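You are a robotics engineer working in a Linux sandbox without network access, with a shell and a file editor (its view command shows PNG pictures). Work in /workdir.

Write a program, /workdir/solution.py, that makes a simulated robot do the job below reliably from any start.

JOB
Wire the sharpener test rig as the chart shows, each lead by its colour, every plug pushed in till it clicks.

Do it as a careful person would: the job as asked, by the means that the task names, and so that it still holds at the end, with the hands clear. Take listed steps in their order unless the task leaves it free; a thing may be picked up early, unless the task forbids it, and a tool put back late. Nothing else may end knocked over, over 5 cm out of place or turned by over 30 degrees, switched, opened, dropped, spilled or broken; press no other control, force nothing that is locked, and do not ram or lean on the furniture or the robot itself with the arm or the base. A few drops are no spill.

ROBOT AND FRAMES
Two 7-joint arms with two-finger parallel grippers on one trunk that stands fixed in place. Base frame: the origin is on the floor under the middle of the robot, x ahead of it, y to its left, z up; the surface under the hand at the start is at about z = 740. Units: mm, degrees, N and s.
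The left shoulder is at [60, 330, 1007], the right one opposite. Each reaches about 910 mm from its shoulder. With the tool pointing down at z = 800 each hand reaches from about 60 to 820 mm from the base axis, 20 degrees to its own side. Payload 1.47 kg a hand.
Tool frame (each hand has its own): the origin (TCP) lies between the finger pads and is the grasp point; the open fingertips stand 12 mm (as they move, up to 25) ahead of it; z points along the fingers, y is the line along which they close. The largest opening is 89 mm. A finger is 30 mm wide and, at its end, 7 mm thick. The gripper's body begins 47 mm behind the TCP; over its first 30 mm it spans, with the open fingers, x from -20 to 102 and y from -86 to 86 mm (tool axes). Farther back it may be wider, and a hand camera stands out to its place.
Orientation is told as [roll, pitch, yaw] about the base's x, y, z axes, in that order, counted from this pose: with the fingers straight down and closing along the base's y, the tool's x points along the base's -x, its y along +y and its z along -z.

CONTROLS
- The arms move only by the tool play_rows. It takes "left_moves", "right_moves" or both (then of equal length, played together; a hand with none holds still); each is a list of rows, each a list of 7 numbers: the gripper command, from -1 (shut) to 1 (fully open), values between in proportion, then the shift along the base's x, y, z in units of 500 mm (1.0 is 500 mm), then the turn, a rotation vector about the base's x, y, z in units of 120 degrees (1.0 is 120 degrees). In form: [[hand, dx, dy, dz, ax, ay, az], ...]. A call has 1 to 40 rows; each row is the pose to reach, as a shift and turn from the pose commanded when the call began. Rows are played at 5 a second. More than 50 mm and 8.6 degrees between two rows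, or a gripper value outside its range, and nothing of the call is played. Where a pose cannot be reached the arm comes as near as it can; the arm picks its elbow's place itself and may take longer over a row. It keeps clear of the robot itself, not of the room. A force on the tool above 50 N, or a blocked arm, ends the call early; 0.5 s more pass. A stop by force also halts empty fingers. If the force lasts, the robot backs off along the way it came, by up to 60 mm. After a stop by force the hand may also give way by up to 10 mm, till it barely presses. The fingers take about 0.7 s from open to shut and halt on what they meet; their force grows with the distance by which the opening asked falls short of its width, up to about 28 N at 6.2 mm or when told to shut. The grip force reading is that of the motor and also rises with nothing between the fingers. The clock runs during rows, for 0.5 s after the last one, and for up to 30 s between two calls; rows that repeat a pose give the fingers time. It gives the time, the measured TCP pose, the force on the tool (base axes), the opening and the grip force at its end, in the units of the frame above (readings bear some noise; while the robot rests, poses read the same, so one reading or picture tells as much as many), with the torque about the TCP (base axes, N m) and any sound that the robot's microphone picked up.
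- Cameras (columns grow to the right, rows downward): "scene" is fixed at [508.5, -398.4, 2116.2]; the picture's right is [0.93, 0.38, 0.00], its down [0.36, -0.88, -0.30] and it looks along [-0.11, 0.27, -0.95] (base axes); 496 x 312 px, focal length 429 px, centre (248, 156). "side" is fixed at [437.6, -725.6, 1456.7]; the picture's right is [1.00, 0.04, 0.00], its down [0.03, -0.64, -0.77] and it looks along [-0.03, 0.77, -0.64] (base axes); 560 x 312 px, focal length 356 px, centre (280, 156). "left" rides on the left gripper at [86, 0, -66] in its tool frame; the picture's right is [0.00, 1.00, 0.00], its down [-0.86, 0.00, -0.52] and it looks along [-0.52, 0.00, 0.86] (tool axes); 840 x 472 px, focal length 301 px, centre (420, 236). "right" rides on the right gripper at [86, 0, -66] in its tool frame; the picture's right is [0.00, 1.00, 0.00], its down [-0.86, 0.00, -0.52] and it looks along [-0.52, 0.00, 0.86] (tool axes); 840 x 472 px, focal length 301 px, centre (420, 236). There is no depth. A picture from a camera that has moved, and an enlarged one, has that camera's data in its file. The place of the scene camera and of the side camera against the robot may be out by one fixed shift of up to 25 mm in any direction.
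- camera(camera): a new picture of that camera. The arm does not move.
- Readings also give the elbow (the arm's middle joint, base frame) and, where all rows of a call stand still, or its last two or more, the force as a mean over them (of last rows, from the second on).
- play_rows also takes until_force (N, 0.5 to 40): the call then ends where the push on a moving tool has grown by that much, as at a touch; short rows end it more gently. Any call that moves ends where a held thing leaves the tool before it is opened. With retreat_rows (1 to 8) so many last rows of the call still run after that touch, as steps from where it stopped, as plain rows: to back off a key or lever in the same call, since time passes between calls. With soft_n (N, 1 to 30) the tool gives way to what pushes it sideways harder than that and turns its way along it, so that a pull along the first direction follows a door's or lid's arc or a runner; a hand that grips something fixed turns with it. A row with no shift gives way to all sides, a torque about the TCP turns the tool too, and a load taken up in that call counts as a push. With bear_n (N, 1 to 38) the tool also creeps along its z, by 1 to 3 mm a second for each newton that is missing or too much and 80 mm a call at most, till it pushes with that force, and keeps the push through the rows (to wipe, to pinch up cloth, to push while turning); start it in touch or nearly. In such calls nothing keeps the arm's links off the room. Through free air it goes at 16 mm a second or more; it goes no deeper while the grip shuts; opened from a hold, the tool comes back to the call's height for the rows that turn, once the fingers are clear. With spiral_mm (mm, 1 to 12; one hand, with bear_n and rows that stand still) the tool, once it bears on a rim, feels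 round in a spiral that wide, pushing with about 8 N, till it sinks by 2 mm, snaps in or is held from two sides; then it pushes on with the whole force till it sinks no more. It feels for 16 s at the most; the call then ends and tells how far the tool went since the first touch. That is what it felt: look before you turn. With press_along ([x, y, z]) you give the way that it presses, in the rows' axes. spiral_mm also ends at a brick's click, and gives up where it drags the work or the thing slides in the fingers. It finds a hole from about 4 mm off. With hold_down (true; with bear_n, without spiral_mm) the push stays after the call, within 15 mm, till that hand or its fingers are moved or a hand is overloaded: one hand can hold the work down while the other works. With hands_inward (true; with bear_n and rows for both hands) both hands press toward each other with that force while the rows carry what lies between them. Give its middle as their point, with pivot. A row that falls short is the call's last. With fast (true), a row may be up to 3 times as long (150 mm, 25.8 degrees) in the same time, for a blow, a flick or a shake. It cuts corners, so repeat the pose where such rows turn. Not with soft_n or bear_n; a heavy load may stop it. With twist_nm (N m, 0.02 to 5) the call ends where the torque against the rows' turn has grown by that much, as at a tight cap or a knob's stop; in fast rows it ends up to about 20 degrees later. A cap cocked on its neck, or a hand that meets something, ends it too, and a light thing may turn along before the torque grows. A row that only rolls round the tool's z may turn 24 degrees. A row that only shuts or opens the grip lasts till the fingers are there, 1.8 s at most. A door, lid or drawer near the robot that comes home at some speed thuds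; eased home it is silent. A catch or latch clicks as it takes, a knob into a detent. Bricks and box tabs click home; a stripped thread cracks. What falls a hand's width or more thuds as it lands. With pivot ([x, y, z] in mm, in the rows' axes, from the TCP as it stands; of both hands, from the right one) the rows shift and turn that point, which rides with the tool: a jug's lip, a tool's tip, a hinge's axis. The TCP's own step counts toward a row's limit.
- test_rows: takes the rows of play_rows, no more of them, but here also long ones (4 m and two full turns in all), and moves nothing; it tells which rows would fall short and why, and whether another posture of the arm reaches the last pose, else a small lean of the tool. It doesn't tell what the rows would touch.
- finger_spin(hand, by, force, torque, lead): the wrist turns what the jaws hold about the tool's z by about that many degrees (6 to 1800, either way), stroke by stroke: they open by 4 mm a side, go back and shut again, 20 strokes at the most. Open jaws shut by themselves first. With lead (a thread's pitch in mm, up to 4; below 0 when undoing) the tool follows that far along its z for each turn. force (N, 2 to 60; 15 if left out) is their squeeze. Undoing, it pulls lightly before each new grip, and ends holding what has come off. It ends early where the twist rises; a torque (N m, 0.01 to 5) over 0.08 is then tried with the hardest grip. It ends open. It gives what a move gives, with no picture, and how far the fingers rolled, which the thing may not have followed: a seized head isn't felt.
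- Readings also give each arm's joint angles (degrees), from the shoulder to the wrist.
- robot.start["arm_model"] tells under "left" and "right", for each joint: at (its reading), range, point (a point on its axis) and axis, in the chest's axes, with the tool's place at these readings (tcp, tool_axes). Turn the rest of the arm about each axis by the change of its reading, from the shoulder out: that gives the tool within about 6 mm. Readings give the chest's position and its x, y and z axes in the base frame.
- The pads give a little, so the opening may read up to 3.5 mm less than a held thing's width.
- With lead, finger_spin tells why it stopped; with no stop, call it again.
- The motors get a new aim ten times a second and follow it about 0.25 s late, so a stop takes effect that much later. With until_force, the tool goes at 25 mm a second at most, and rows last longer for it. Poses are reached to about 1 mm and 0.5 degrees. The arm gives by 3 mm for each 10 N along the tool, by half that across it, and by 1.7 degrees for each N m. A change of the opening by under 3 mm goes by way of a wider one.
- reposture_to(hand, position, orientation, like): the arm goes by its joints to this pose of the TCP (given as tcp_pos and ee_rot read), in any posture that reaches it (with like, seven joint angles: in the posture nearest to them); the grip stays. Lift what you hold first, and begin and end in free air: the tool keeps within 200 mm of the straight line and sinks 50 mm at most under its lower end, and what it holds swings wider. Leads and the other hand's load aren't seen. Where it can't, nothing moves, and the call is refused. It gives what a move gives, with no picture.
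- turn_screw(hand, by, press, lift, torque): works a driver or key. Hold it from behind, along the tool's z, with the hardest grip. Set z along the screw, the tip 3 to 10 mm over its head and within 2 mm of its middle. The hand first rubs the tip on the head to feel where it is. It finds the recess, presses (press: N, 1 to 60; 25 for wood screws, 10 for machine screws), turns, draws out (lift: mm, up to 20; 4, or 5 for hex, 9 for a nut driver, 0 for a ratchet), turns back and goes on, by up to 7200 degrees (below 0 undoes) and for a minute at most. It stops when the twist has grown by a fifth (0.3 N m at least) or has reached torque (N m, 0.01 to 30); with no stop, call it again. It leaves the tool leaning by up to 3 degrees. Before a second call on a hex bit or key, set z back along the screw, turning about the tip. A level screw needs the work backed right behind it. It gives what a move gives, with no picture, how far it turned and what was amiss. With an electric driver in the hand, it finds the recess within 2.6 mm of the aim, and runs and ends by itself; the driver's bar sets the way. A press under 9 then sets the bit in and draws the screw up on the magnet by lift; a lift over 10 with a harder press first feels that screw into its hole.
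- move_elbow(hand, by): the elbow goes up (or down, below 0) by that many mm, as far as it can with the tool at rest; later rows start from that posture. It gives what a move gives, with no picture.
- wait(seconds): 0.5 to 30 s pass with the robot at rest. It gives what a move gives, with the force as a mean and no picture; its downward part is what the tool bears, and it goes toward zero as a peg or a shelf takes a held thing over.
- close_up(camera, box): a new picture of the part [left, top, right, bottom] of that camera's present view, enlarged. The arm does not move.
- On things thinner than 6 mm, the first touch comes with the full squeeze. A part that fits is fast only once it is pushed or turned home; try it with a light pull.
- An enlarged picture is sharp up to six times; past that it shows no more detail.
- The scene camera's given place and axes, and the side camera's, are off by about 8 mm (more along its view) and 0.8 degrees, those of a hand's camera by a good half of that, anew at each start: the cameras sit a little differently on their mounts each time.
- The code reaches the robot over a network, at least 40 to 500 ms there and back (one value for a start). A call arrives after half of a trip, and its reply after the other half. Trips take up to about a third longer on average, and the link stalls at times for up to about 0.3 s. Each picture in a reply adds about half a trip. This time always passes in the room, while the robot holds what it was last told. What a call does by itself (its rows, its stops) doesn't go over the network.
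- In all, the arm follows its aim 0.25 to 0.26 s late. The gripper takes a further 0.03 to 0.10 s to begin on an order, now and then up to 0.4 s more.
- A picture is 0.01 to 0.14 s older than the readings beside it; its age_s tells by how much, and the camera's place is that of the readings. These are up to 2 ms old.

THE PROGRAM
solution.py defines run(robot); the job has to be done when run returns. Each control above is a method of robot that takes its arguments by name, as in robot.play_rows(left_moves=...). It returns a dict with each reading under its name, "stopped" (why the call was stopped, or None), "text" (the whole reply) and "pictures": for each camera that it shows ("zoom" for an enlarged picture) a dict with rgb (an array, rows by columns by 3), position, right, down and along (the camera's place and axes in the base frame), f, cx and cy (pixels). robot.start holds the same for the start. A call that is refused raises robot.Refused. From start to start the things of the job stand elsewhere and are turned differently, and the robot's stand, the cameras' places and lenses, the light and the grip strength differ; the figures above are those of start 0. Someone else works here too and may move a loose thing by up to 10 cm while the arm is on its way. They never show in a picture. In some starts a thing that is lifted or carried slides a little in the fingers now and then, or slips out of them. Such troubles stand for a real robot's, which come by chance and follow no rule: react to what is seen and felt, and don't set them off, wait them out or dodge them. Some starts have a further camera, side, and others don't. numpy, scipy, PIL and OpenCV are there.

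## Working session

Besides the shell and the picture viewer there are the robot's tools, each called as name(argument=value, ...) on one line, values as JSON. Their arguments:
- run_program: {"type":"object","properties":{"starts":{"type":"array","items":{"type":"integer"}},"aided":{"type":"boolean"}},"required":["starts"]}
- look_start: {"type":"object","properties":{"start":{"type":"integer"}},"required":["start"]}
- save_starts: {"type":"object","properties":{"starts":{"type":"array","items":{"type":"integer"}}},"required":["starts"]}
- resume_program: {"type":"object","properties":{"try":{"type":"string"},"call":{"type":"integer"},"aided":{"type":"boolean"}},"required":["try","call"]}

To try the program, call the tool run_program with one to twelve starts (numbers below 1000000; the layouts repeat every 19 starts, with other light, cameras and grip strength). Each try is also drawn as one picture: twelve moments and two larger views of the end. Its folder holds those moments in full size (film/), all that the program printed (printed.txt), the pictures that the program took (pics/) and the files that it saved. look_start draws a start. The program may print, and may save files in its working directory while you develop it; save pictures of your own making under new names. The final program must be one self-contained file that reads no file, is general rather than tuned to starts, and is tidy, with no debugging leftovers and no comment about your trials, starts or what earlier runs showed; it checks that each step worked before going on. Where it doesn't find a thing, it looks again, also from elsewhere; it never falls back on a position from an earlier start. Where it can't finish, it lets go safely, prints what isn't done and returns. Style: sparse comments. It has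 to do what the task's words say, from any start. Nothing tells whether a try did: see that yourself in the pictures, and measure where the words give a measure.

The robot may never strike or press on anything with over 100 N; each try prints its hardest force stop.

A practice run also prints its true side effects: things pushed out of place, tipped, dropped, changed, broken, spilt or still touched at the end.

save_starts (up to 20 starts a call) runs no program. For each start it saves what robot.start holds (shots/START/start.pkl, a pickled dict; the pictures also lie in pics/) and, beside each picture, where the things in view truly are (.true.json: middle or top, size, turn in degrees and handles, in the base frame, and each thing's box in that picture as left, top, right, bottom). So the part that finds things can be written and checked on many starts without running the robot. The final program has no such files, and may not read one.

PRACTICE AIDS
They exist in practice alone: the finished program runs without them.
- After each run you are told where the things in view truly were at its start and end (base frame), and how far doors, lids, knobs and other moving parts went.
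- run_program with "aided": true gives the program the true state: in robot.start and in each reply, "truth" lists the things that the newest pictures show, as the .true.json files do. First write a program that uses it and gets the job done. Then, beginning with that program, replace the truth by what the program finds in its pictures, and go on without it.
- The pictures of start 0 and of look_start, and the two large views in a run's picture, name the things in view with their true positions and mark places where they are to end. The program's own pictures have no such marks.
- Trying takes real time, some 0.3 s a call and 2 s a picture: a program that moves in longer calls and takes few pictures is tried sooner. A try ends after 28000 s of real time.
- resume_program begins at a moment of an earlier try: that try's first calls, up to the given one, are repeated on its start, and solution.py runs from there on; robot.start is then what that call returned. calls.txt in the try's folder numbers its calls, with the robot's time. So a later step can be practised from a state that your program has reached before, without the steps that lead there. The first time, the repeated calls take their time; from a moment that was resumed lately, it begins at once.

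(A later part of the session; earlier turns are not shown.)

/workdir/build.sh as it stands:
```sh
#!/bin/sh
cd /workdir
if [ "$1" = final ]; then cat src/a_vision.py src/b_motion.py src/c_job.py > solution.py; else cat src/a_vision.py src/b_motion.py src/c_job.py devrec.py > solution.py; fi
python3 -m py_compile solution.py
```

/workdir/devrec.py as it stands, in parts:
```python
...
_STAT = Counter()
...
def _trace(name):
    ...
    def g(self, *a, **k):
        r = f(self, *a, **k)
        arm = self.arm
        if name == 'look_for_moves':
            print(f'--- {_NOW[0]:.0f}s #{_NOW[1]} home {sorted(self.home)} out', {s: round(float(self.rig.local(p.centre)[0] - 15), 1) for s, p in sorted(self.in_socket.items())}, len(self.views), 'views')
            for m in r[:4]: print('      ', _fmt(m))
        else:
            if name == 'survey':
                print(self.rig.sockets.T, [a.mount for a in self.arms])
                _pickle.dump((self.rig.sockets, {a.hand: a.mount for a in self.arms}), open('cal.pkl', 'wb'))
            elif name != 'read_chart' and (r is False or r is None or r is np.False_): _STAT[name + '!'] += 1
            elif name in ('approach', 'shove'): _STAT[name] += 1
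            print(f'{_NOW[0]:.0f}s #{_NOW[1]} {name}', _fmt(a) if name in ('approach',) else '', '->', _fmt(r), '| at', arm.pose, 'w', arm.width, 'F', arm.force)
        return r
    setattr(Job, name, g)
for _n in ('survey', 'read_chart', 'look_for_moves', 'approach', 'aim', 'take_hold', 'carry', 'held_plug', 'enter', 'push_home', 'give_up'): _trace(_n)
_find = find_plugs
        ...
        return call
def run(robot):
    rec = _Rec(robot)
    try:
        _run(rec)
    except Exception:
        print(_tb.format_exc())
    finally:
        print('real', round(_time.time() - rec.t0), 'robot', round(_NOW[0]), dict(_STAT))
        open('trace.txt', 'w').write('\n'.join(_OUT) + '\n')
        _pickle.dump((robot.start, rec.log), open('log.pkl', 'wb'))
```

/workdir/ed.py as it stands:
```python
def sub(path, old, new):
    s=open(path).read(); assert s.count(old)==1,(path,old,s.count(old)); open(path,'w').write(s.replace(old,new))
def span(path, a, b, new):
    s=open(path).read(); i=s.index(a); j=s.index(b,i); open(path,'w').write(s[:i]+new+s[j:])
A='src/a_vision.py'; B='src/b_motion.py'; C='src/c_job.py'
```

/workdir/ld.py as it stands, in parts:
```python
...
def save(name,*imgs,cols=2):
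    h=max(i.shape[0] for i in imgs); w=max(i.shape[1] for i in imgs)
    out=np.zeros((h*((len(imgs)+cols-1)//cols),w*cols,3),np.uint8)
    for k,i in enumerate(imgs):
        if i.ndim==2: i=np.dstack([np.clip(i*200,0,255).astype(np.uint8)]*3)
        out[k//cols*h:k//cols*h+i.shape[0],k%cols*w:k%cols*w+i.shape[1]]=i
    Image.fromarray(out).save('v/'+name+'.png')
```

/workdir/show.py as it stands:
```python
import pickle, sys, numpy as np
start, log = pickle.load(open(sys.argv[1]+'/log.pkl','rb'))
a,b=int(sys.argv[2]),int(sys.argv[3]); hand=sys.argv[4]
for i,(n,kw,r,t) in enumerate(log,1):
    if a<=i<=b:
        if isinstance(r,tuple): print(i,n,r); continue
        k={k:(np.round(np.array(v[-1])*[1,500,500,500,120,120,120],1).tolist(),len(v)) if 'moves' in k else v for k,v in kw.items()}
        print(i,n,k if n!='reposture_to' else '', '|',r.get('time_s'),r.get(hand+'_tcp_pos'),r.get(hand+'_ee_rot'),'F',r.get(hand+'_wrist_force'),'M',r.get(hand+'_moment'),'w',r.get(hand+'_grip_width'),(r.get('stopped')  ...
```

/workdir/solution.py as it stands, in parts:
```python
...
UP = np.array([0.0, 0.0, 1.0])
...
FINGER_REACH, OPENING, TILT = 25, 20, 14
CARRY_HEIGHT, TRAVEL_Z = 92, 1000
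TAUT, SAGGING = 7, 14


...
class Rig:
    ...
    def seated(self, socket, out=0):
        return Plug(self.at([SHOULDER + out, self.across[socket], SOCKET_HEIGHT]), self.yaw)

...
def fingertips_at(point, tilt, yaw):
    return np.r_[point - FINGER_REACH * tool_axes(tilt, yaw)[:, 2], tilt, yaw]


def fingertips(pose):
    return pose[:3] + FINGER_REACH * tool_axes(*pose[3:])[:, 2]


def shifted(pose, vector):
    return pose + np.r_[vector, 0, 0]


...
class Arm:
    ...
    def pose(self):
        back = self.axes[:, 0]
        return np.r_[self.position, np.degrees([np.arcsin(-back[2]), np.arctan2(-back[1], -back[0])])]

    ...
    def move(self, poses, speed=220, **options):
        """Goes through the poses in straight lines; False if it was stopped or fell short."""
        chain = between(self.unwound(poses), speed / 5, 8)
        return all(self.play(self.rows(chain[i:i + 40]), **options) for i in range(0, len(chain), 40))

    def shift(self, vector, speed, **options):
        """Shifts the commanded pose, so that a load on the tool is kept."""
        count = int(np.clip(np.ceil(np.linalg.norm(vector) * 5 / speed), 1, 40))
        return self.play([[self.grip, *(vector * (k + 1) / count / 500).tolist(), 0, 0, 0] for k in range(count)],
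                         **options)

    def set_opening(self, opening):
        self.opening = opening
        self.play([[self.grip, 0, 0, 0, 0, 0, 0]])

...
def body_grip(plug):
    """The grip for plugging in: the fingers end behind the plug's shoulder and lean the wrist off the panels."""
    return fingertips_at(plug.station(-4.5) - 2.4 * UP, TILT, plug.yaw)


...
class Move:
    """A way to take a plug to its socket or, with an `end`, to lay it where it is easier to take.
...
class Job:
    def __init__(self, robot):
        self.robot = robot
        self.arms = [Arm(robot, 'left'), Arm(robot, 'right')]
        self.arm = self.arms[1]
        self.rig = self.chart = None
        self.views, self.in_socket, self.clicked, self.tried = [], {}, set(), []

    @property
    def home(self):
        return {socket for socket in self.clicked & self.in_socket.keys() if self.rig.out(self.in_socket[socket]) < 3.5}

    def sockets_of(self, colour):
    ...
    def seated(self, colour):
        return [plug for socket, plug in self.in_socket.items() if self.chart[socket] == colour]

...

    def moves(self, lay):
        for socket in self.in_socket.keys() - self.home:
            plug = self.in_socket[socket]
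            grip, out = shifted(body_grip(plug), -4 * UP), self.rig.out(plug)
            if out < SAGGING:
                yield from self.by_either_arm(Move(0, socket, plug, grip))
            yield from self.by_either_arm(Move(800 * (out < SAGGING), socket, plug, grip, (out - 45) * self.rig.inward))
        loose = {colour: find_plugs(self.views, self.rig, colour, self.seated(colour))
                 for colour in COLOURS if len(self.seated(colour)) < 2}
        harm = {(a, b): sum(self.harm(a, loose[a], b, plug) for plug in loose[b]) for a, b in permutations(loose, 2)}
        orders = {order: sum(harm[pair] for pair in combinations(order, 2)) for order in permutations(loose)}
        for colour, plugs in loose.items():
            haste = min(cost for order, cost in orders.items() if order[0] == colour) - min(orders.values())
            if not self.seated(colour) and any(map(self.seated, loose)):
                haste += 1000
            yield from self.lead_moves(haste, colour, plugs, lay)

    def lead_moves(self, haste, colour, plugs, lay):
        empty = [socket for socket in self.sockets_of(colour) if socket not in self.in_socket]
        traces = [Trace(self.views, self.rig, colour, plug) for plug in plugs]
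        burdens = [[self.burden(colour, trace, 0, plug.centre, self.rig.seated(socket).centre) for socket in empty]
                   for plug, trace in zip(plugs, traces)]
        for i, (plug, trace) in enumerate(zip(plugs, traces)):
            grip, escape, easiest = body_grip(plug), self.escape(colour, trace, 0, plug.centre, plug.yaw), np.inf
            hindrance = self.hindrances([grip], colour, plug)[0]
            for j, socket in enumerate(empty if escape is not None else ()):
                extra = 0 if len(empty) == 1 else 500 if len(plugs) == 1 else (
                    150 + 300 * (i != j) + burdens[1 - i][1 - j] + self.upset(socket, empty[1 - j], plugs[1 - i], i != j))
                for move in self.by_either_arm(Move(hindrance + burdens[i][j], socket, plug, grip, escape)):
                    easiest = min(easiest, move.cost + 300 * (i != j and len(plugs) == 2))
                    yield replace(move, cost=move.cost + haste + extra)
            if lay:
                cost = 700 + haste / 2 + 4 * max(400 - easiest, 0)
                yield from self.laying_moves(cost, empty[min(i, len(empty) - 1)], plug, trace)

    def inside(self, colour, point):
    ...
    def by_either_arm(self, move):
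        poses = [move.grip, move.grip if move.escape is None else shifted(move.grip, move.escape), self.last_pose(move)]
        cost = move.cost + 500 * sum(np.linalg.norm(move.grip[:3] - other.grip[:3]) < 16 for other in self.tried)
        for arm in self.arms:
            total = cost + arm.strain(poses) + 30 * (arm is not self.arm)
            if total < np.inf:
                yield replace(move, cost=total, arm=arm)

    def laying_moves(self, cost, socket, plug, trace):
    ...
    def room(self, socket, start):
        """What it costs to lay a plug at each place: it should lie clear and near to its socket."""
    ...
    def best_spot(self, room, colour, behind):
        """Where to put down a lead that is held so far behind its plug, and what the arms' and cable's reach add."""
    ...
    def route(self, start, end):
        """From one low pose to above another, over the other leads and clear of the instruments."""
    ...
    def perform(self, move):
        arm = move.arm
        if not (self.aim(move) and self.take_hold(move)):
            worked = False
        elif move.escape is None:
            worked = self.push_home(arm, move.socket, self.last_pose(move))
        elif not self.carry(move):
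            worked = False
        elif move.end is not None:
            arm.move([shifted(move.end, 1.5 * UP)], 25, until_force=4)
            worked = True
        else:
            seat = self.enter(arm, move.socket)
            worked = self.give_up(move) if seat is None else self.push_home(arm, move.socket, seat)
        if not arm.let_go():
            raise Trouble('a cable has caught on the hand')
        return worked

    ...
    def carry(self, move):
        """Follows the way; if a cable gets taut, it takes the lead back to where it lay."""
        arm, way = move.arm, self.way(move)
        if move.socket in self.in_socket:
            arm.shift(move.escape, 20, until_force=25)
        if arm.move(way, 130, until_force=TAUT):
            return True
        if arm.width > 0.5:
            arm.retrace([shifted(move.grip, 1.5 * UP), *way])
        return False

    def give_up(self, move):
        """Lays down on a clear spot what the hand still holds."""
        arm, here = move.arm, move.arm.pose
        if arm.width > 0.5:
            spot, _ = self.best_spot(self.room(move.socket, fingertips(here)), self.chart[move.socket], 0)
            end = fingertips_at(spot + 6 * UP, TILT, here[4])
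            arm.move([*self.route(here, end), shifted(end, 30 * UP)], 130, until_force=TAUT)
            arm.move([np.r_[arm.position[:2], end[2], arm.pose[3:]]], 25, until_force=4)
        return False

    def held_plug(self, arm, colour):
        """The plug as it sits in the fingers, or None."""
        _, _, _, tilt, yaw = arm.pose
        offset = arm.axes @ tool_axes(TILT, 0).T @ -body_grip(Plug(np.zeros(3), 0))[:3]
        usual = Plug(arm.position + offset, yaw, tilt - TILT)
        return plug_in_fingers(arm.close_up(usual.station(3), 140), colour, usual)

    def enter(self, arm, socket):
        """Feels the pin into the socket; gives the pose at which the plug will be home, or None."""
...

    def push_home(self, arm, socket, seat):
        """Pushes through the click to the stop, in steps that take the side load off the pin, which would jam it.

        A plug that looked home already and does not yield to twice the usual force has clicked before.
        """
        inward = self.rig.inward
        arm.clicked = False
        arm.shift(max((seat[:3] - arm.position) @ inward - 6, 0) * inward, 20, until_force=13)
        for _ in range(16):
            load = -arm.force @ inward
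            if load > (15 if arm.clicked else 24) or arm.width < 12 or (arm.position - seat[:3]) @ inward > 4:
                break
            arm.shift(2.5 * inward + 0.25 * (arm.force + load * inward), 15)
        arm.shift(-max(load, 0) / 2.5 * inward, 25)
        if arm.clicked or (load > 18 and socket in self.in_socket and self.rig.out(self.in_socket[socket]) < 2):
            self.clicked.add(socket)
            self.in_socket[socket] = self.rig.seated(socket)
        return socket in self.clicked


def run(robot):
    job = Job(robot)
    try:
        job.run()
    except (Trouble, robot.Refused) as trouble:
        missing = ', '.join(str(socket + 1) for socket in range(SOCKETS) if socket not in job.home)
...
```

```bash
cd /workdir; python3 show.py runs/019_start61 358 384 right | cut -c1-230; awk '/^814s/,/^888s/' runs/019_start61/trace.txt | cut -c1-200
```

```text
358 test_rows {'right_moves': ([-0.6, 109.7, -302.2, -193.7, 0.1, -0.0, -58.8], 9)} | None None None F None M None w None  
359 play_rows {'right_moves': ([-0.6, 0.3, -0.1, -148.1, 0.1, 0.0, -0.1], 4)} | 815.0 [446.7, -58.5, 851.2] [-0.1, -13.8, 58.7] F [-0.4, -0.2, 0.8] M [0.02, 0.0, 0.04] w 19.6  
360 wait {'seconds': 0.6} | 816.2 [446.9, -58.5, 851.1] [-0.1, -13.9, 58.7] F [0.0, 0.2, 0.1] M [0.0, -0.02, 0.01] w 19.6  
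361 camera {'camera': 'right'} | None None None F None M None w None  
362 play_rows {'right_moves': ([-0.6, 0.0, 1.4, -59.5, 0.1, 0.0, -0.1], 3)} | 817.7 [446.8, -57.1, 792.3] [0.4, -14.1, 58.6] F [-0.2, 0.2, 0.3] M [-0.05, -0.01, 0.01] w 19.6  
363 play_rows {'right_moves': ([-0.6, 0.1, -0.0, -20.7, -0.3, -0.3, -0.1], 6), 'until_force': 5} | 819.5 [446.6, -57.3, 771.7] [-0.3, -14.4, 58.8] F [0.2, 0.0, -0.5] M [-0.02, 0.03, -0.01] w 19.6  
364 play_rows {'right_moves': ([-1.0, 0.0, 0.0, 0.0, 0.0, 0.0, 0.0], 1)} | 820.5 [446.7, -57.2, 771.8] [-0.1, -13.9, 58.7] F [0.4, 0.4, 0.2] M [0.01, -0.01, 0.01] w 14.1  
365 play_rows {'right_moves': ([-1.0, 59.4, -303.1, 34.1, 0.1, -0.0, -58.7], 20), 'until_force': 7} | 837.7 [506.5, -360.4, 805.8] [0.0, -14.3, -0.2] F [-0.1, -0.4, -0.3] M [0.0, 0.02, -0.04] w 13.5  
366 wait {'seconds': 0.6} | 839.0 [506.5, -360.5, 805.9] [0.0, -14.3, -0.2] F [0.8, 0.7, -0.5] M [0.03, -0.01, -0.01] w 13.5  
367 close_up {'camera': 'right', 'box': [289, 250, 538, 390]} | None None None F None M None w None  
368 play_rows {'right_moves': ([-1.0, 16.9, 0.3, 1.5, 0.0, 1.3, 0.2], 9), 'until_force': 6} | 842.2 [519.2, -359.6, 806.9] [-0.1, -13.0, -0.1] F [-0.5, 0.1, 0.2] M [0.02, 0.01, 0.02] w 13.5 stopped in row 9 (ri 
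369 play_rows {'right_moves': ([-1.0, 16.2, -0.0, 0.0, 0.0, 0.0, 0.0], 5), 'until_force': 13} | 843.6 [519.9, -359.2, 806.6] [-0.2, -12.6, -0.2] F [-1.1, 0.2, -1.2] M [-0.01, 0.03, -0.01] w 13.5 stopped in row 4 (ri 
370 play_rows {'right_moves': ([-1.0, 2.5, 0.0, -0.3, 0.0, 0.0, 0.0], 1)} | 844.4 [520.0, -359.2, 806.3] [-0.3, -12.9, -0.1] F [-8.1, -1.0, 1.5] M [0.01, -0.03, 0.0] w 13.5  
371 play_rows {'right_moves': ([-1.0, 2.5, -0.3, 0.4, 0.0, 0.0, 0.0], 1)} | 845.3 [520.3, -359.5, 806.1] [-0.2, -12.6, 0.1] F [-12.7, 1.1, 2.1] M [0.04, 0.02, 0.09] w 13.5  
372 play_rows {'right_moves': ([-1.0, 2.5, 0.3, 0.5, 0.0, 0.0, 0.0], 1)} | 846.1 [520.7, -359.5, 805.3] [-0.1, -12.2, -0.1] F [-14.3, -0.1, 0.8] M [-0.05, 0.09, -0.08] w 13.5  
373 play_rows {'right_moves': ([-1.0, 2.5, -0.0, 0.2, 0.0, 0.0, 0.0], 1)} | 846.9 [521.7, -359.5, 803.9] [-0.1, -11.9, -0.1] F [-17.0, -1.2, -0.5] M [0.01, 0.15, -0.03] w 13.5  
374 play_rows {'right_moves': ([-1.0, 2.5, -0.3, -0.1, 0.0, 0.0, 0.0], 1)} | 847.7 [522.7, -359.7, 802.1] [-0.1, -11.6, 0.0] F [-17.5, 0.2, -3.1] M [0.02, 0.28, -0.02] w 13.5  
375 play_rows {'right_moves': ([-1.0, 2.5, 0.0, -0.8, 0.0, 0.0, 0.0], 1)} | 848.5 [530.3, -360.8, 804.0] [0.0, -12.3, -0.1] F [-5.7, -0.6, -1.0] M [0.05, 0.13, 0.03] w 13.5  
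376 play_rows {'right_moves': ([-1.0, 2.5, -0.2, -0.2, 0.0, 0.0, 0.0], 1)} | 849.3 [535.6, -360.5, 806.1] [-0.1, -12.7, 0.0] F [-4.3, 0.5, -1.3] M [0.0, 0.0, 0.02] w 13.5  
377 play_rows {'right_moves': ([-1.0, 2.5, 0.1, -0.3, 0.0, 0.0, 0.0], 1)} | 850.1 [538.4, -360.3, 804.8] [-0.1, -12.7, -0.1] F [-4.7, 0.3, -2.0] M [0.0, -0.01, 0.01] w 13.5  
378 play_rows {'right_moves': ([-1.0, 2.5, 0.1, -0.5, 0.0, 0.0, 0.0], 1)} | 850.9 [540.6, -360.1, 804.2] [-0.1, -12.8, -0.1] F [-5.0, -0.6, -1.7] M [-0.04, 0.02, 0.0] w 13.5  
379 play_rows {'right_moves': ([-1.0, 2.5, -0.2, -0.4, 0.0, 0.0, 0.0], 1)} | 851.7 [543.0, -360.3, 804.4] [0.0, -12.8, 0.0] F [-4.3, 0.1, 0.3] M [-0.02, -0.01, 0.02] w 13.5  
380 play_rows {'right_moves': ([-1.0, 2.5, 0.0, 0.1, 0.0, 0.0, 0.0], 1)} | 852.5 [546.7, -360.4, 805.6] [0.0, -12.8, -0.1] F [-4.4, 0.4, -1.1] M [0.03, -0.02, -0.04] w 13.5  
381 play_rows {'right_moves': ([-1.0, -1.8, 0.0, -0.0, 0.0, 0.0, 0.0], 1)} | 853.3 [546.4, -360.7, 806.5] [0.0, -13.0, -0.1] F [0.3, 0.2, 0.2] M [-0.01, -0.01, 0.0] w 13.5  
382 play_rows {'right_moves': ([-0.6, 0.0, 0.0, 0.0, 0.0, 0.0, 0.0], 1)} | 854.5 [546.1, -360.6, 806.3] [0.0, -13.0, -0.1] F [0.8, 0.7, -0.4] M [-0.01, 0.0, 0.0] w 19.7  
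383 play_rows {'right_moves': ([-0.6, 0.0, 0.0, 193.7, 0.0, 0.0, -0.0], 6), 'until_force': 5} | 862.9 [545.3, -360.0, 999.7] [0.0, -13.0, -0.1] F [-0.2, 0.2, -0.3] M [0.03, 0.02, 0.0] w 19.7  
384 reposture_to  | 864.3 [450.6, -229.6, 1060.3] [0.1, 7.9, 0.1] F [0.0, 0.8, -0.1] M [-0.05, 0.0, 0.0] w 19.7  
814s #358 approach [Move(471 right s7 <[452.1 -49.4 750.7] y59 p13.9> )] -> True | at [446.4 -58.2 999.6  13.9  58.8] w 19.6 F [0.1 0.2 0.6]
816s #361 aim  -> True | at [446.9 -58.5 851.1  13.9  58.7] w 19.6 F [0.  0.2 0.1]
820s #364 take_hold  -> True | at [446.7 -57.2 771.8  13.9  58.7] w 14.1 F [0.4 0.4 0.2]
838s #365 carry  -> True | at [ 506.5 -360.4  805.8   14.3   -0.2] w 13.5 F [-0.1 -0.4 -0.3]
839s #367 held_plug  -> <[ 525.1 -360.7  784. ] y-0 p1.5> | at [ 506.5 -360.5  805.9   14.3   -0.2] w 13.5 F [ 0.8  0.7 -0.5]
        #368 play_rows {'stopped': 'stopped in row 9 (right hand): the force on the tool changed by as much as was asked; the commanded pose now l'}
842s #368 enter  -> [ 541.4 -360.2  807.4   13.    -0. ] | at [ 519.2 -359.6  806.9   13.    -0.1] w 13.5 F [-0.5  0.1  0.2]
        #369 play_rows {'stopped': 'stopped in row 4 (right hand): the force on the tool changed by as much as was asked; the commanded pose now l'}
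853s #381 push_home  -> False | at [ 546.4 -360.7  806.5   13.    -0.1] w 13.5 F [0.3 0.2 0.2]
     found blue [<[ 431.2 -113.3  748. ] y65 p-0.2>, <[ 538.9 -366.2  750.1] y-37 p12.9>] [0.95, 0.96] [[], [(-35, 'r')]]
     found blue [<[ 431.3 -113.2  748.1] y65 p0.3>, <[ 539.1 -366.2  750. ] y-37 p12.8>] [0.95, 0.96] [[], [(-35, 'r')]]
--- 882s #396 home [0, 1, 2, 3, 4, 6] out {0: -0.2, 1: -1.2, 2: -0.4, 3: 0.1, 4: 0.5, 6: 0.1} 4 views
       Move(751 left s5 <[ 431.3 -113.2  748.1] y65 p0.3> LAY b35 grip [ 416.7 -145.   766.1    0.    65.3] end [ 356.1 -178.2  766.1    0.    -0. ])
       Move(751 left s5 <[ 431.3 -113.2  748.1] y65 p0.3> LAY b35 grip [ 416.7 -145.   766.1    0.   245.3] end [ 356.1 -178.2  766.1    0.   180. ])
       Move(766 left s5 <[ 431.3 -113.2  748.1] y65 p0.3> LAY b45 grip [ 412.  -153.9  766.1    0.    62.3] end [ 347.1 -178.2  766.1    0.    -0. ])
       Move(766 left s5 <[ 431.3 -113.2  748.1] y65 p0.3> LAY b45 grip [ 412.  -153.9  766.1    0.   242.3] end [ 347.1 -178.2  766.1    0.   180. ])
888s #398 approach [Move(751 left s5 <[ 431.3 -113.2  748.1] y65 p0.3> LAY b35 grip [ 416.7 -145.   766.1    0.    65.3] end [ 356.1 -178.2  766.1    0.    -0. ])] -> True | at [ 416.3 -144.9 1000.4  
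```

```bash
cd /workdir; python3 - <<'E'
exec(open('ed.py').read())
sub(A, "TAUT, SAGGING = 7, 14\n", "TAUT = 7\n\n# How far a plug may stand out of its socket and still look home, or still be held level.\nHOME, SAGGING = 3.5, 14\n")
sub(B, '''    def set_opening(self, opening):''', '''    def slide(self, way):
        """A short step along a socket that also takes the side load off the pin, which would jam it."""
        self.shift(2.5 * way + 0.25 * (self.force - (self.force @ way) * way), 15)

    def set_opening(self, opening):''')
sub(C, "        self.views, self.in_socket, self.clicked, self.tried = [], {}, set(), []\n",
 "        self.views, self.tried = [], []\n        self.in_socket, self.clicked, self.silent = {}, set(), Counter()\n")
sub(C, "        return {socket for socket in self.clicked & self.in_socket.keys() if self.rig.out(self.in_socket[socket]) < 3.5}\n",
 "        return self.clicked & {socket for socket, plug in self.in_socket.items() if self.rig.out(plug) < HOME}\n")
span(C, "    def moves(self, lay):", "        loose = {colour: find_plugs", '''    def mending_moves(self, socket):
        """A plug that stands out is pushed on; one that sags or went home without a click is plugged in afresh."""
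        plug = self.in_socket[socket]
        grip, out = body_grip(plug), self.rig.out(plug)
        short = HOME < out < SAGGING and self.silent[socket] < 2
        if out < SAGGING:
            yield from self.by_either_arm(Move(800 * (not short), socket, plug, shifted(grip, -4 * UP)))
        yield from self.by_either_arm(Move(800 * short, socket, plug, grip, (out - 45) * self.rig.inward))

    def moves(self, lay):
        for socket in self.in_socket.keys() - self.home:
            yield from self.mending_moves(socket)
''')
sub(C, '''                cost = 700 + haste / 2 + 4 * max(400 - easiest, 0)
                yield from self.laying_moves(cost, empty[min(i, len(empty) - 1)], plug, trace)
''', '''                socket = empty[min(i, len(empty) - 1)]
                laid = sum(move.socket == socket and move.end is not None for move in self.tried)
                cost = 700 + haste / 2 + 4 * max(400 - easiest, 0) + 120 * laid
                yield from self.laying_moves(cost, socket, plug, trace)
''')
sub(C, '''        else:
            seat = self.enter(arm, move.socket)
            worked = self.give_up(move) if seat is None else self.push_home(arm, move.socket, seat)
''', '''        else:
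            worked = self.plug_in(move)
''')
sub(C, '''            arm.shift(move.escape, 20, until_force=25)
''', '''            self.pull_out(arm)
''')
span(C, "    def give_up(self, move):", "    def held_plug", '''    def plug_in(self, move):
        """A plug that did not click stays only if the socket holds it against a light pull."""
        arm, inward = move.arm, self.rig.inward
        seat = self.enter(arm, move.socket)
        if seat is not None:
            if self.push_home(arm, move.socket, seat):
                return True
            arm.shift(-6 * inward, 15)
            if arm.force @ inward > 3:
                return False
            arm.shift(-25 * inward, 25, until_force=TAUT)
        if arm.width > 0.5:
            self.put_down(move)
        return False

    def put_down(self, move):
        arm, here = move.arm, move.arm.pose
        spot, _ = self.best_spot(self.room(move.socket, fingertips(here)), self.chart[move.socket], 0)
        end = fingertips_at(spot + 6 * UP, TILT, here[4])
        arm.move([*self.route(here, end), shifted(end, 30 * UP)], 130, until_force=TAUT)
        arm.move([np.r_[arm.position[:2], end[2], arm.pose[3:]]], 25, until_force=4)

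''')
span(C, "    def push_home(self, arm, socket, seat):", "\n\ndef run(robot):", '''    def push_home(self, arm, socket, seat):
        """Pushes through the click to the stop. A firm stop alone counts only after two pushes without a click."""
        inward = self.rig.inward
        arm.clicked = False
        arm.shift(max((seat[:3] - arm.position) @ inward - 6, 0) * inward, 20, until_force=13)
        for _ in range(16):
            load = -arm.force @ inward
            if load > (15 if arm.clicked else 24) or arm.width < 12 or (arm.position - seat[:3]) @ inward > 4:
                break
            arm.slide(inward)
        arm.shift(-max(load, 0) / 2.5 * inward, 25)
        if not arm.clicked and (load < 18 or self.silent[socket] < 2):
            self.silent[socket] += 1
            return False
        self.clicked.add(socket)
        self.in_socket[socket] = self.rig.seated(socket)
        return True

    def pull_out(self, arm):
        start, inward = arm.position, self.rig.inward
        for _ in range(16):
            if arm.force @ inward > 24 or (start - arm.position) @ inward > 18:
                break
            arm.slide(-inward)
''')
sub('devrec.py', "'push_home', 'give_up')", "'push_home', 'put_down', 'pull_out', 'plug_in')")
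sub('devrec.py', "elif name != 'read_chart' and", "elif name in ('put_down', 'pull_out'): _STAT[name] += 1\n            elif name != 'read_chart' and")
E
./build.sh; cat > deaf.py <<'E'

_note = Arm.note
_DEAF = [0]
def _deaf_note(self, reply):
    if 'snap' in str(reply.get('heard')):
        _DEAF[0] += 1
        if _DEAF[0] % 2 == 1:
            reply = dict(reply); reply['heard'] = None
    return _note(self, reply)
Arm.note = _deaf_note
E
cat deaf.py >> solution.py; python3 -m py_compile solution.py; awk 'length>120{print FILENAME": "FNR": "length}' src/*.py; python3 -m pyflakes solution.py 2>&1 | head
```

```text
src/c_job.py: 216: 122
src/c_job.py: 323: 121
python3.13: No module named pyflakes
```

run_program(starts=[52,61,47,35])

```text
start 52: the program ran to its end; ended at 1128 s after 648 calls; force stops 0; side effects: none; picture: runs/023_start52/film.png
truly, at the start (base frame, mm): red lead middle [353.0, 111.0, 743.0]; red plug middle [475.0, 120.0, 747.0], turned -113.0 degrees; red plug middle [433.0, 18.0, 747.0], turned -113.0 degrees; yellow lead middle [340.0, 240.0, 743.0]; yellow plug middle [435.0, 316.0, 747.0], turned -78.0 degrees; yellow plug middle [458.0, 209.0, 747.0], turned -78.0 degrees; green lead middle [225.0, -186.0, 742.0]; green plug middle [330.0, -124.0, 747.0], turned -86.0 degrees; green plug middle [338.0, -232.0, 747.0], turned -86.0 degrees; blue lead middle [353.0, -40.0, 743.0]; blue plug middle [475.0, -42.0, 747.0], turned -118.0 degrees; blue plug middle [424.0, -139.0, 747.0], turned -118.0 degrees
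truly, at the end (base frame, mm): red lead middle [417.0, 211.0, 765.0]; red plug middle [520.0, 290.0, 785.0], turned -90.0 degrees; red plug middle [520.0, 130.0, 785.0], turned -90.0 degrees; yellow lead middle [434.0, 76.0, 769.0]; yellow plug middle [520.0, -30.0, 785.0], turned -90.0 degrees; yellow plug middle [520.0, 190.0, 785.0], turned -90.0 degrees; green lead middle [427.0, -82.0, 770.0]; green plug middle [520.0, 30.0, 785.0], turned -90.0 degrees; green plug middle [520.0, -195.0, 785.0], turned -90.0 degrees; blue lead middle [420.0, -223.0, 764.0]; blue plug middle [520.0, -135.0, 785.0], turned -90.0 degrees; blue plug middle [520.0, -310.0, 785.0], turned -90.0 degrees
real 2404 robot 1128 {'approach': 16, 'snap': 16, 'push_home!': 8, 'plug_in!': 8, 'pop': 8, 'pull_out': 8, 'put_down': 2}

start 61: the program did not end by itself; ended at 1581 s after 838 calls; force stops 0; side effects: the physics blew up; tr red lead is still touched; tr yellow lead is still touched; tr green lead is still touched; tr blue lead is still touched; picture: runs/023_start61/film.png
truly, at the start (base frame, mm): red lead middle [406.0, -129.0, 743.0]; red plug middle [501.0, -54.0, 747.0], turned -80.0 degrees; red plug middle [526.0, -161.0, 747.0], turned -78.0 degrees; yellow lead middle [301.0, 19.0, 743.0]; yellow plug middle [382.0, 111.0, 747.0], turned -68.0 degrees; yellow plug middle [423.0, 9.0, 747.0], turned -68.0 degrees; green lead middle [281.0, -208.0, 742.0]; green plug middle [384.0, -139.0, 747.0], turned -83.0 degrees; green plug middle [395.0, -248.0, 747.0], turned -83.0 degrees; blue lead middle [376.0, -167.0, 744.0]; blue plug middle [488.0, -117.0, 747.0], turned -91.0 degrees; blue plug middle [481.0, -226.0, 747.0], turned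 -92.0 degrees

start 47: the program ran to its end; ended at 1235 s after 728 calls; force stops 0; side effects: none; picture: runs/023_start47/film.png
truly, at the start (base frame, mm): red lead middle [357.0, 56.0, 745.0]; red plug middle [479.0, 62.0, 747.0], turned -114.0 degrees; red plug middle [433.0, -40.0, 747.0], turned -114.0 degrees; yellow lead middle [360.0, 164.0, 744.0]; yellow plug middle [473.0, 218.0, 747.0], turned -91.0 degrees; yellow plug middle [464.0, 108.0, 747.0], turned -89.0 degrees; green lead middle [329.0, -240.0, 743.0]; green plug middle [414.0, -155.0, 747.0], turned -75.0 degrees; green plug middle [452.0, -264.0, 747.0], turned -74.0 degrees; blue lead middle [335.0, -130.0, 744.0]; blue plug middle [452.0, -93.0, 747.0], turned -99.0 degrees; blue plug middle [433.0, -201.0, 747.0], turned -99.0 degrees
truly, at the end (base frame, mm): red lead middle [418.0, 160.0, 762.0]; red plug middle [520.0, 240.0, 785.0], turned -90.0 degrees; red plug middle [520.0, 80.0, 785.0], turned -90.0 degrees; yellow lead middle [426.0, 31.0, 769.0]; yellow plug middle [520.0, 140.0, 785.0], turned -90.0 degrees; yellow plug middle [520.0, -80.0, 785.0], turned -90.0 degrees; green lead middle [430.0, -132.0, 765.0]; green plug middle [520.0, -20.0, 785.0], turned -90.0 degrees; green plug middle [520.0, -245.0, 785.0], turned -90.0 degrees; blue lead middle [419.0, -273.0, 766.0]; blue plug middle [520.0, -185.0, 785.0], turned -90.0 degrees; blue plug middle [520.0, -360.0, 785.0], turned -90.0 degrees
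real 2328 robot 1235 {'approach': 18, 'snap': 16, 'push_home!': 8, 'plug_in!': 8, 'pop': 8, 'pull_out': 8, 'put_down': 4}

start 35: the program ran to its end; ended at 1372 s after 751 calls; force stops 0; side effects: none; picture: runs/023_start35/film.png
truly, at the start (base frame, mm): red lead middle [515.0, 199.0, 743.0]; red plug middle [616.0, 269.0, 747.0], turned -82.0 degrees; red plug middle [631.0, 160.0, 747.0], turned -82.0 degrees; yellow lead middle [515.0, 233.0, 744.0]; yellow plug middle [604.0, 315.0, 747.0], turned -73.0 degrees; yellow plug middle [637.0, 210.0, 747.0], turned -73.0 degrees; green lead middle [437.0, -121.0, 743.0]; green plug middle [553.0, -83.0, 747.0], turned -98.0 degrees; green plug middle [538.0, -191.0, 747.0], turned -98.0 degrees; blue lead middle [434.0, 101.0, 743.0]; blue plug middle [533.0, 172.0, 747.0], turned -81.0 degrees; blue plug middle [550.0, 64.0, 747.0], turned -81.0 degrees
truly, at the end (base frame, mm): red lead middle [569.0, 360.0, 764.0]; red plug middle [670.0, 440.0, 785.0], turned -90.0 degrees; red plug middle [670.0, 280.0, 785.0], turned -90.0 degrees; yellow lead middle [578.0, 231.0, 764.0]; yellow plug middle [670.0, 340.0, 785.0], turned -90.0 degrees; yellow plug middle [670.0, 120.0, 785.0], turned -90.0 degrees; green lead middle [578.0, 66.0, 769.0]; green plug middle [670.0, 180.0, 785.0], turned -90.0 degrees; green plug middle [670.0, -45.0, 785.0], turned -90.0 degrees; blue lead middle [570.0, -70.0, 763.0]; blue plug middle [670.0, 15.0, 785.0], turned -90.0 degrees; blue plug middle [670.0, -160.0, 785.0], turned -90.0 degrees
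real 2385 robot 1372 {'approach': 20, 'snap': 16, 'push_home!': 9, 'plug_in!': 8, 'pop': 8, 'pull_out': 8}
```

```bash
cd /workdir; ls runs/023_start61 runs/023_start61/film; tail -30 runs/023_start61/calls.txt; cat runs/023_start61/printed.txt | tail; ls runs/023_start61/pics | tail -12; python3 summ.py runs/023_start52 runs/023_start47 runs/023_start35 | cut -c1-150
```

```text
runs/023_start61:
cal.pkl
calls.txt
film
film.png
pics
printed.txt
solution.py

runs/023_start61/film:
00_0s.png
01_36s.png
02_89s.png
03_129s.png
04_229s.png
05_325s.png
06_501s.png
07_710s.png
08_877s.png
09_1038s.png
10_1278s.png
11_1529s.png
809 1506.5 s wait
810 1506.6 s camera
811 1512.5 s reposture_to
812 1516.2 s reposture_to
813 1517.4 s wait
814 1517.5 s camera
815 1520.2 s reposture_to
816 1521.3 s wait
817 1521.5 s camera
818 1528.1 s reposture_to
819 1529.3 s wait
820 1529.4 s camera
821 1531.5 s reposture_to
822 1532.7 s wait
823 1532.8 s camera
824 1546.8 s reposture_to
825 1550.2 s reposture_to
826 1551.4 s wait
827 1551.5 s camera
828 1553.6 s reposture_to
829 1554.8 s wait
830 1554.9 s camera
831 1574.4 s reposture_to
832 1574.5 s test_rows
833 1576.1 s play_rows
834 1577.3 s wait
835 1577.4 s camera
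836 1578.9 s play_rows
837 1580.5 s play_rows
838 1581.0 s play_rows
878_left.json
878_left.png
882_left.json
882_left.png
885_left.json
885_left.png
889_right.json
889_right.png
892_right.json
892_right.png
897_right.json
897_right.png
== runs/023_start52
 survey#26! read_chart#28!
53s #37 r s7 c221 (414,-134,747) y-28  push_home#58! plug_in#59!
118s #69 r s7 c52 (509,-310,785) y-0  #84pop pull_out#84! OK
184s #109 l s5 c49 (447,-88,747) y51  push_home#135! put_down#139! plug_in#139!
253s #149 l s5 c19 (508,-135,785) y-0  #164pop pull_out#164! OK
313s #188 l s0 c211 (466,124,747) y-22  push_home#209! plug_in#210!
377s #220 l s0 c44 (509,290,786) y1  #235pop pull_out#235! OK
453s #268 r s2 c62 (416,58,747) y-58  push_home#289! plug_in#290!
510s #300 r s2 c16 (510,130,786) y1  #315pop pull_out#315! OK
576s #341 r s3 c211 (319,-124,747) y5  push_home#363! put_down#367! plug_in#367!
643s #377 r s3 c0 (508,30,785) y1  #392pop pull_out#392! OK
704s #417 r s6 c44 (330,-198,747) y-87  push_home#440! plug_in#441!
783s #451 r s6 c11 (508,-194,786) y1  #466pop pull_out#466! OK
861s #495 l s1 c620 (448,207,747) y13  push_home#516! plug_in#517!
915s #527 l s1 c9 (510,190,786) y-1  #541pop pull_out#541! OK
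1006s #580 l s4 c30 (427,317,748) y19  push_home#601! plug_in#602!
1074s #612 l s4 c0 (508,-30,785) y-0  #627pop pull_out#627! OK
== runs/023_start47
 survey#26! read_chart#28!
49s #37 r s7 c279 (423,-199,747) y-8  push_home#60! plug_in#61!
114s #71 r s7 c73 (509,-360,785) y-0  #86pop pull_out#86! OK
174s #109 l s5 c225 (434,-118,748) y53  push_home#137! put_down#141! plug_in#141!
246s #152 r s5 c35 (509,-184,785) y-1  #166pop pull_out#166! OK
321s #195 l s0 c664 (469,68,747) y-24  push_home#220! plug_in#221!
386s #231 l s0 c25 (509,241,786) y0  #245pop pull_out#245! OK
454s #273 r s2 c111 (409,18,747) y-55  push_home#295! put_down#299! plug_in#299!
514s #309 r s2 c0 (509,80,787) y0  #323pop pull_out#323! OK
580s #352 l s3 c207 (413,-169,747) y20  push_home#374! plug_in#375!
638s #385 l s3 c0 (509,-19,785) y-1  #400pop pull_out#400! OK
722s #436 r s6 c46 (439,-242,747) y-51  push_home#457! plug_in#458!
776s #468 r s6 c27 (509,-244,785) y-0  #482pop pull_out#482! OK
846s #511 l s4 c1066 (424,279,749) y65 LAY b145
915s #536 r s4 c886 (417,112,748) y50 LAY b45
964s #556 r s1 c226 (258,176,749) y66  push_home#584! put_down#588! plug_in#588!
1034s #598 r s1 c23 (510,140,786) y1  #613pop pull_out#613! OK
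1108s #648 l s4 c500 (413,16,747) y-19  push_home#674! put_down#678! plug_in#678!
1175s #688 l s4 c0 (509,-79,785) y0  #702pop pull_out#702! OK
== runs/023_start35
 survey#26! read_chart#28!
56s #37 r s7 c210 (539,62,747) y11  push_home#57! plug_in#58!
120s #68 r s7 c14 (657,-160,784) y1  #82pop pull_out#82! OK
198s #110 l s5 c548 (529,70,746) y66  push_home#130! plug_in#131!
253s #141 l s5 c48 (659,15,785) y-0  #155pop pull_out#155! OK
333s #185 l s1 c874 (594,312,746) y17  push_home#205! plug_in#206!
390s #216 l s1 c64 (659,340,785) y-0  #229pop pull_out#229! OK
482s #268 l s4 c647 (627,210,746) y-7  push_home#287! plug_in#288!
537s #298 l s4 c7 (658,120,785) y-0  #313pop pull_out#313! OK
618s #342 l s0 c1008 (605,268,746) y8 LAY b95
696s #368 l s0 c677 (562,375,747) y-7  push_home#387! plug_in#388!
751s #398 l s0 c92 (658,440,785) y2  #411pop pull_out#412! OK
842s #449 l s2 c826 (523,211,746) y-70 LAY b65
887s #467 l s2 c81 (545,354,747) y-4  push_home#486! plug_in#487!
942s #497 l s2 c46 (659,280,786) y-0  #511pop pull_out#511! OK
1023s #546 r s3 c766 (542,-81,746) y-8 LAY b45
1071s #564 r s6 c202 (512,-144,746) y-56  push_home#585! plug_in#586!
1128s #596 r s6 c34 (658,-45,785) y2  #611pop pull_out#611! OK
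1200s #643 l s3 c47 (561,84,747) y28  push_home#668! plug_in#669!
1262s #679 l s3 c17 (656,180,785) y0 REPUSH push_home#693!
1315s #711 l s3 c547 (656,180,785) y1  #725pop pull_out#725! OK
```

View /workdir/runs/023_start61/film.png

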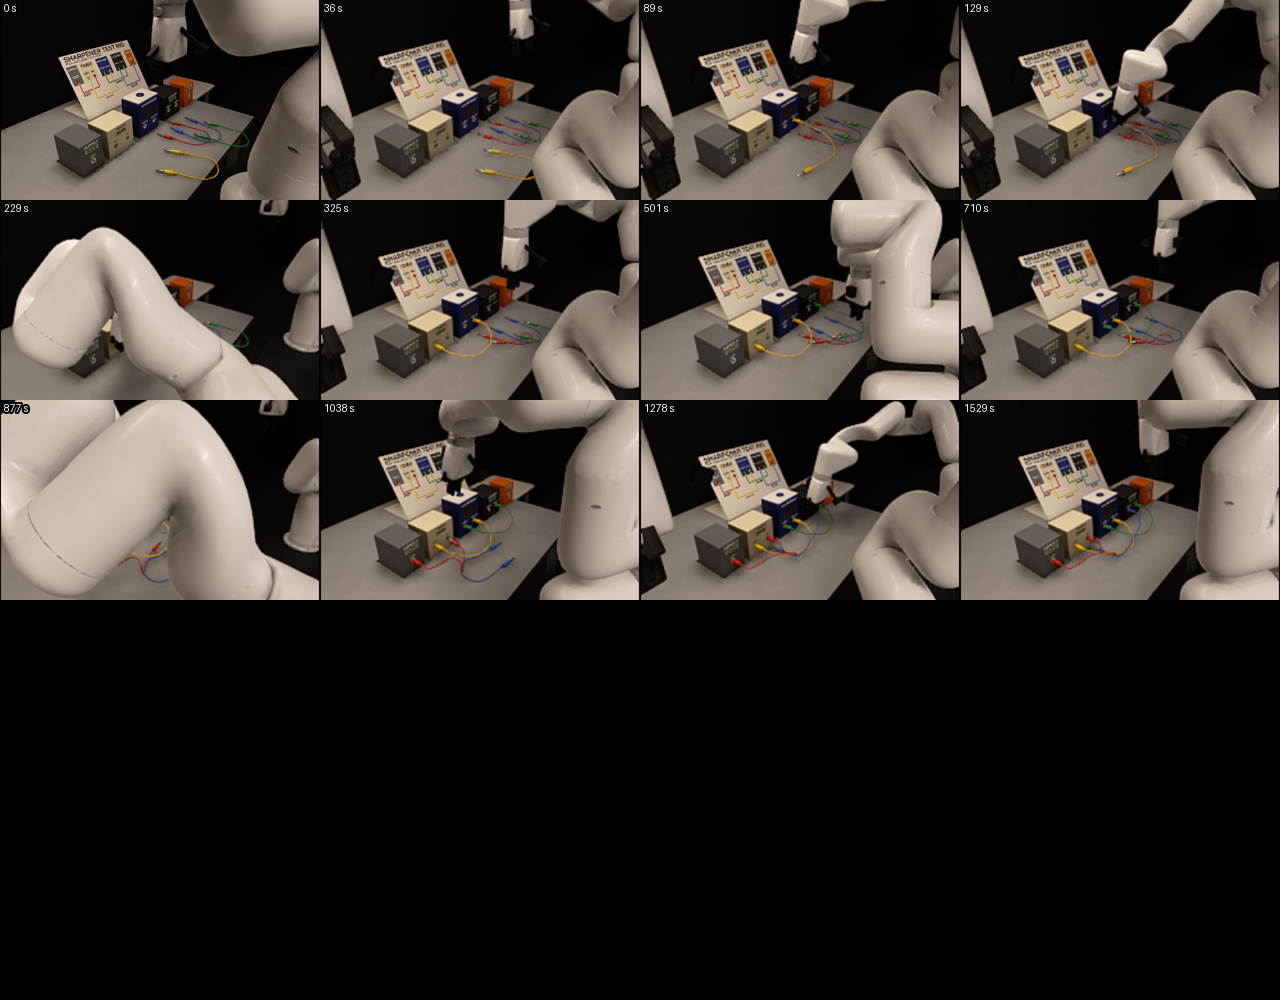

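```bash
cd /workdir; ls runs/023_start61/pics/*.png | tail -14; python3 - <<'E'
from PIL import Image
import glob
fs=sorted(glob.glob('runs/023_start61/pics/*.png'))[-4:]
ims=[Image.open(f) for f in fs]
W=Image.new('RGB',(1680,944))
for i,im in enumerate(ims): W.paste(im,((i%2)*840,(i//2)*472))
W.save('v/a.png')
E
cat runs/023_start61/pics/897_right.json
```

```text
runs/023_start61/pics/846_left.png
runs/023_start61/pics/849_left.png
runs/023_start61/pics/854_right.png
runs/023_start61/pics/857_right.png
runs/023_start61/pics/862_right.png
runs/023_start61/pics/868_right.png
runs/023_start61/pics/871_right.png
runs/023_start61/pics/875_left.png
runs/023_start61/pics/878_left.png
runs/023_start61/pics/882_left.png
runs/023_start61/pics/885_left.png
runs/023_start61/pics/889_right.png
runs/023_start61/pics/892_right.png
runs/023_start61/pics/897_right.png
{"position": [400.4, 57.2, 912.7], "right": [-0.1303, 0.9915, -0.0001], "down": [0.8492, 0.1116, 0.5162], "along": [0.5118, 0.0672, -0.8565], "f": 301.3, "cx": 420.0, "cy": 236.0, "age_s": 0.039}
```

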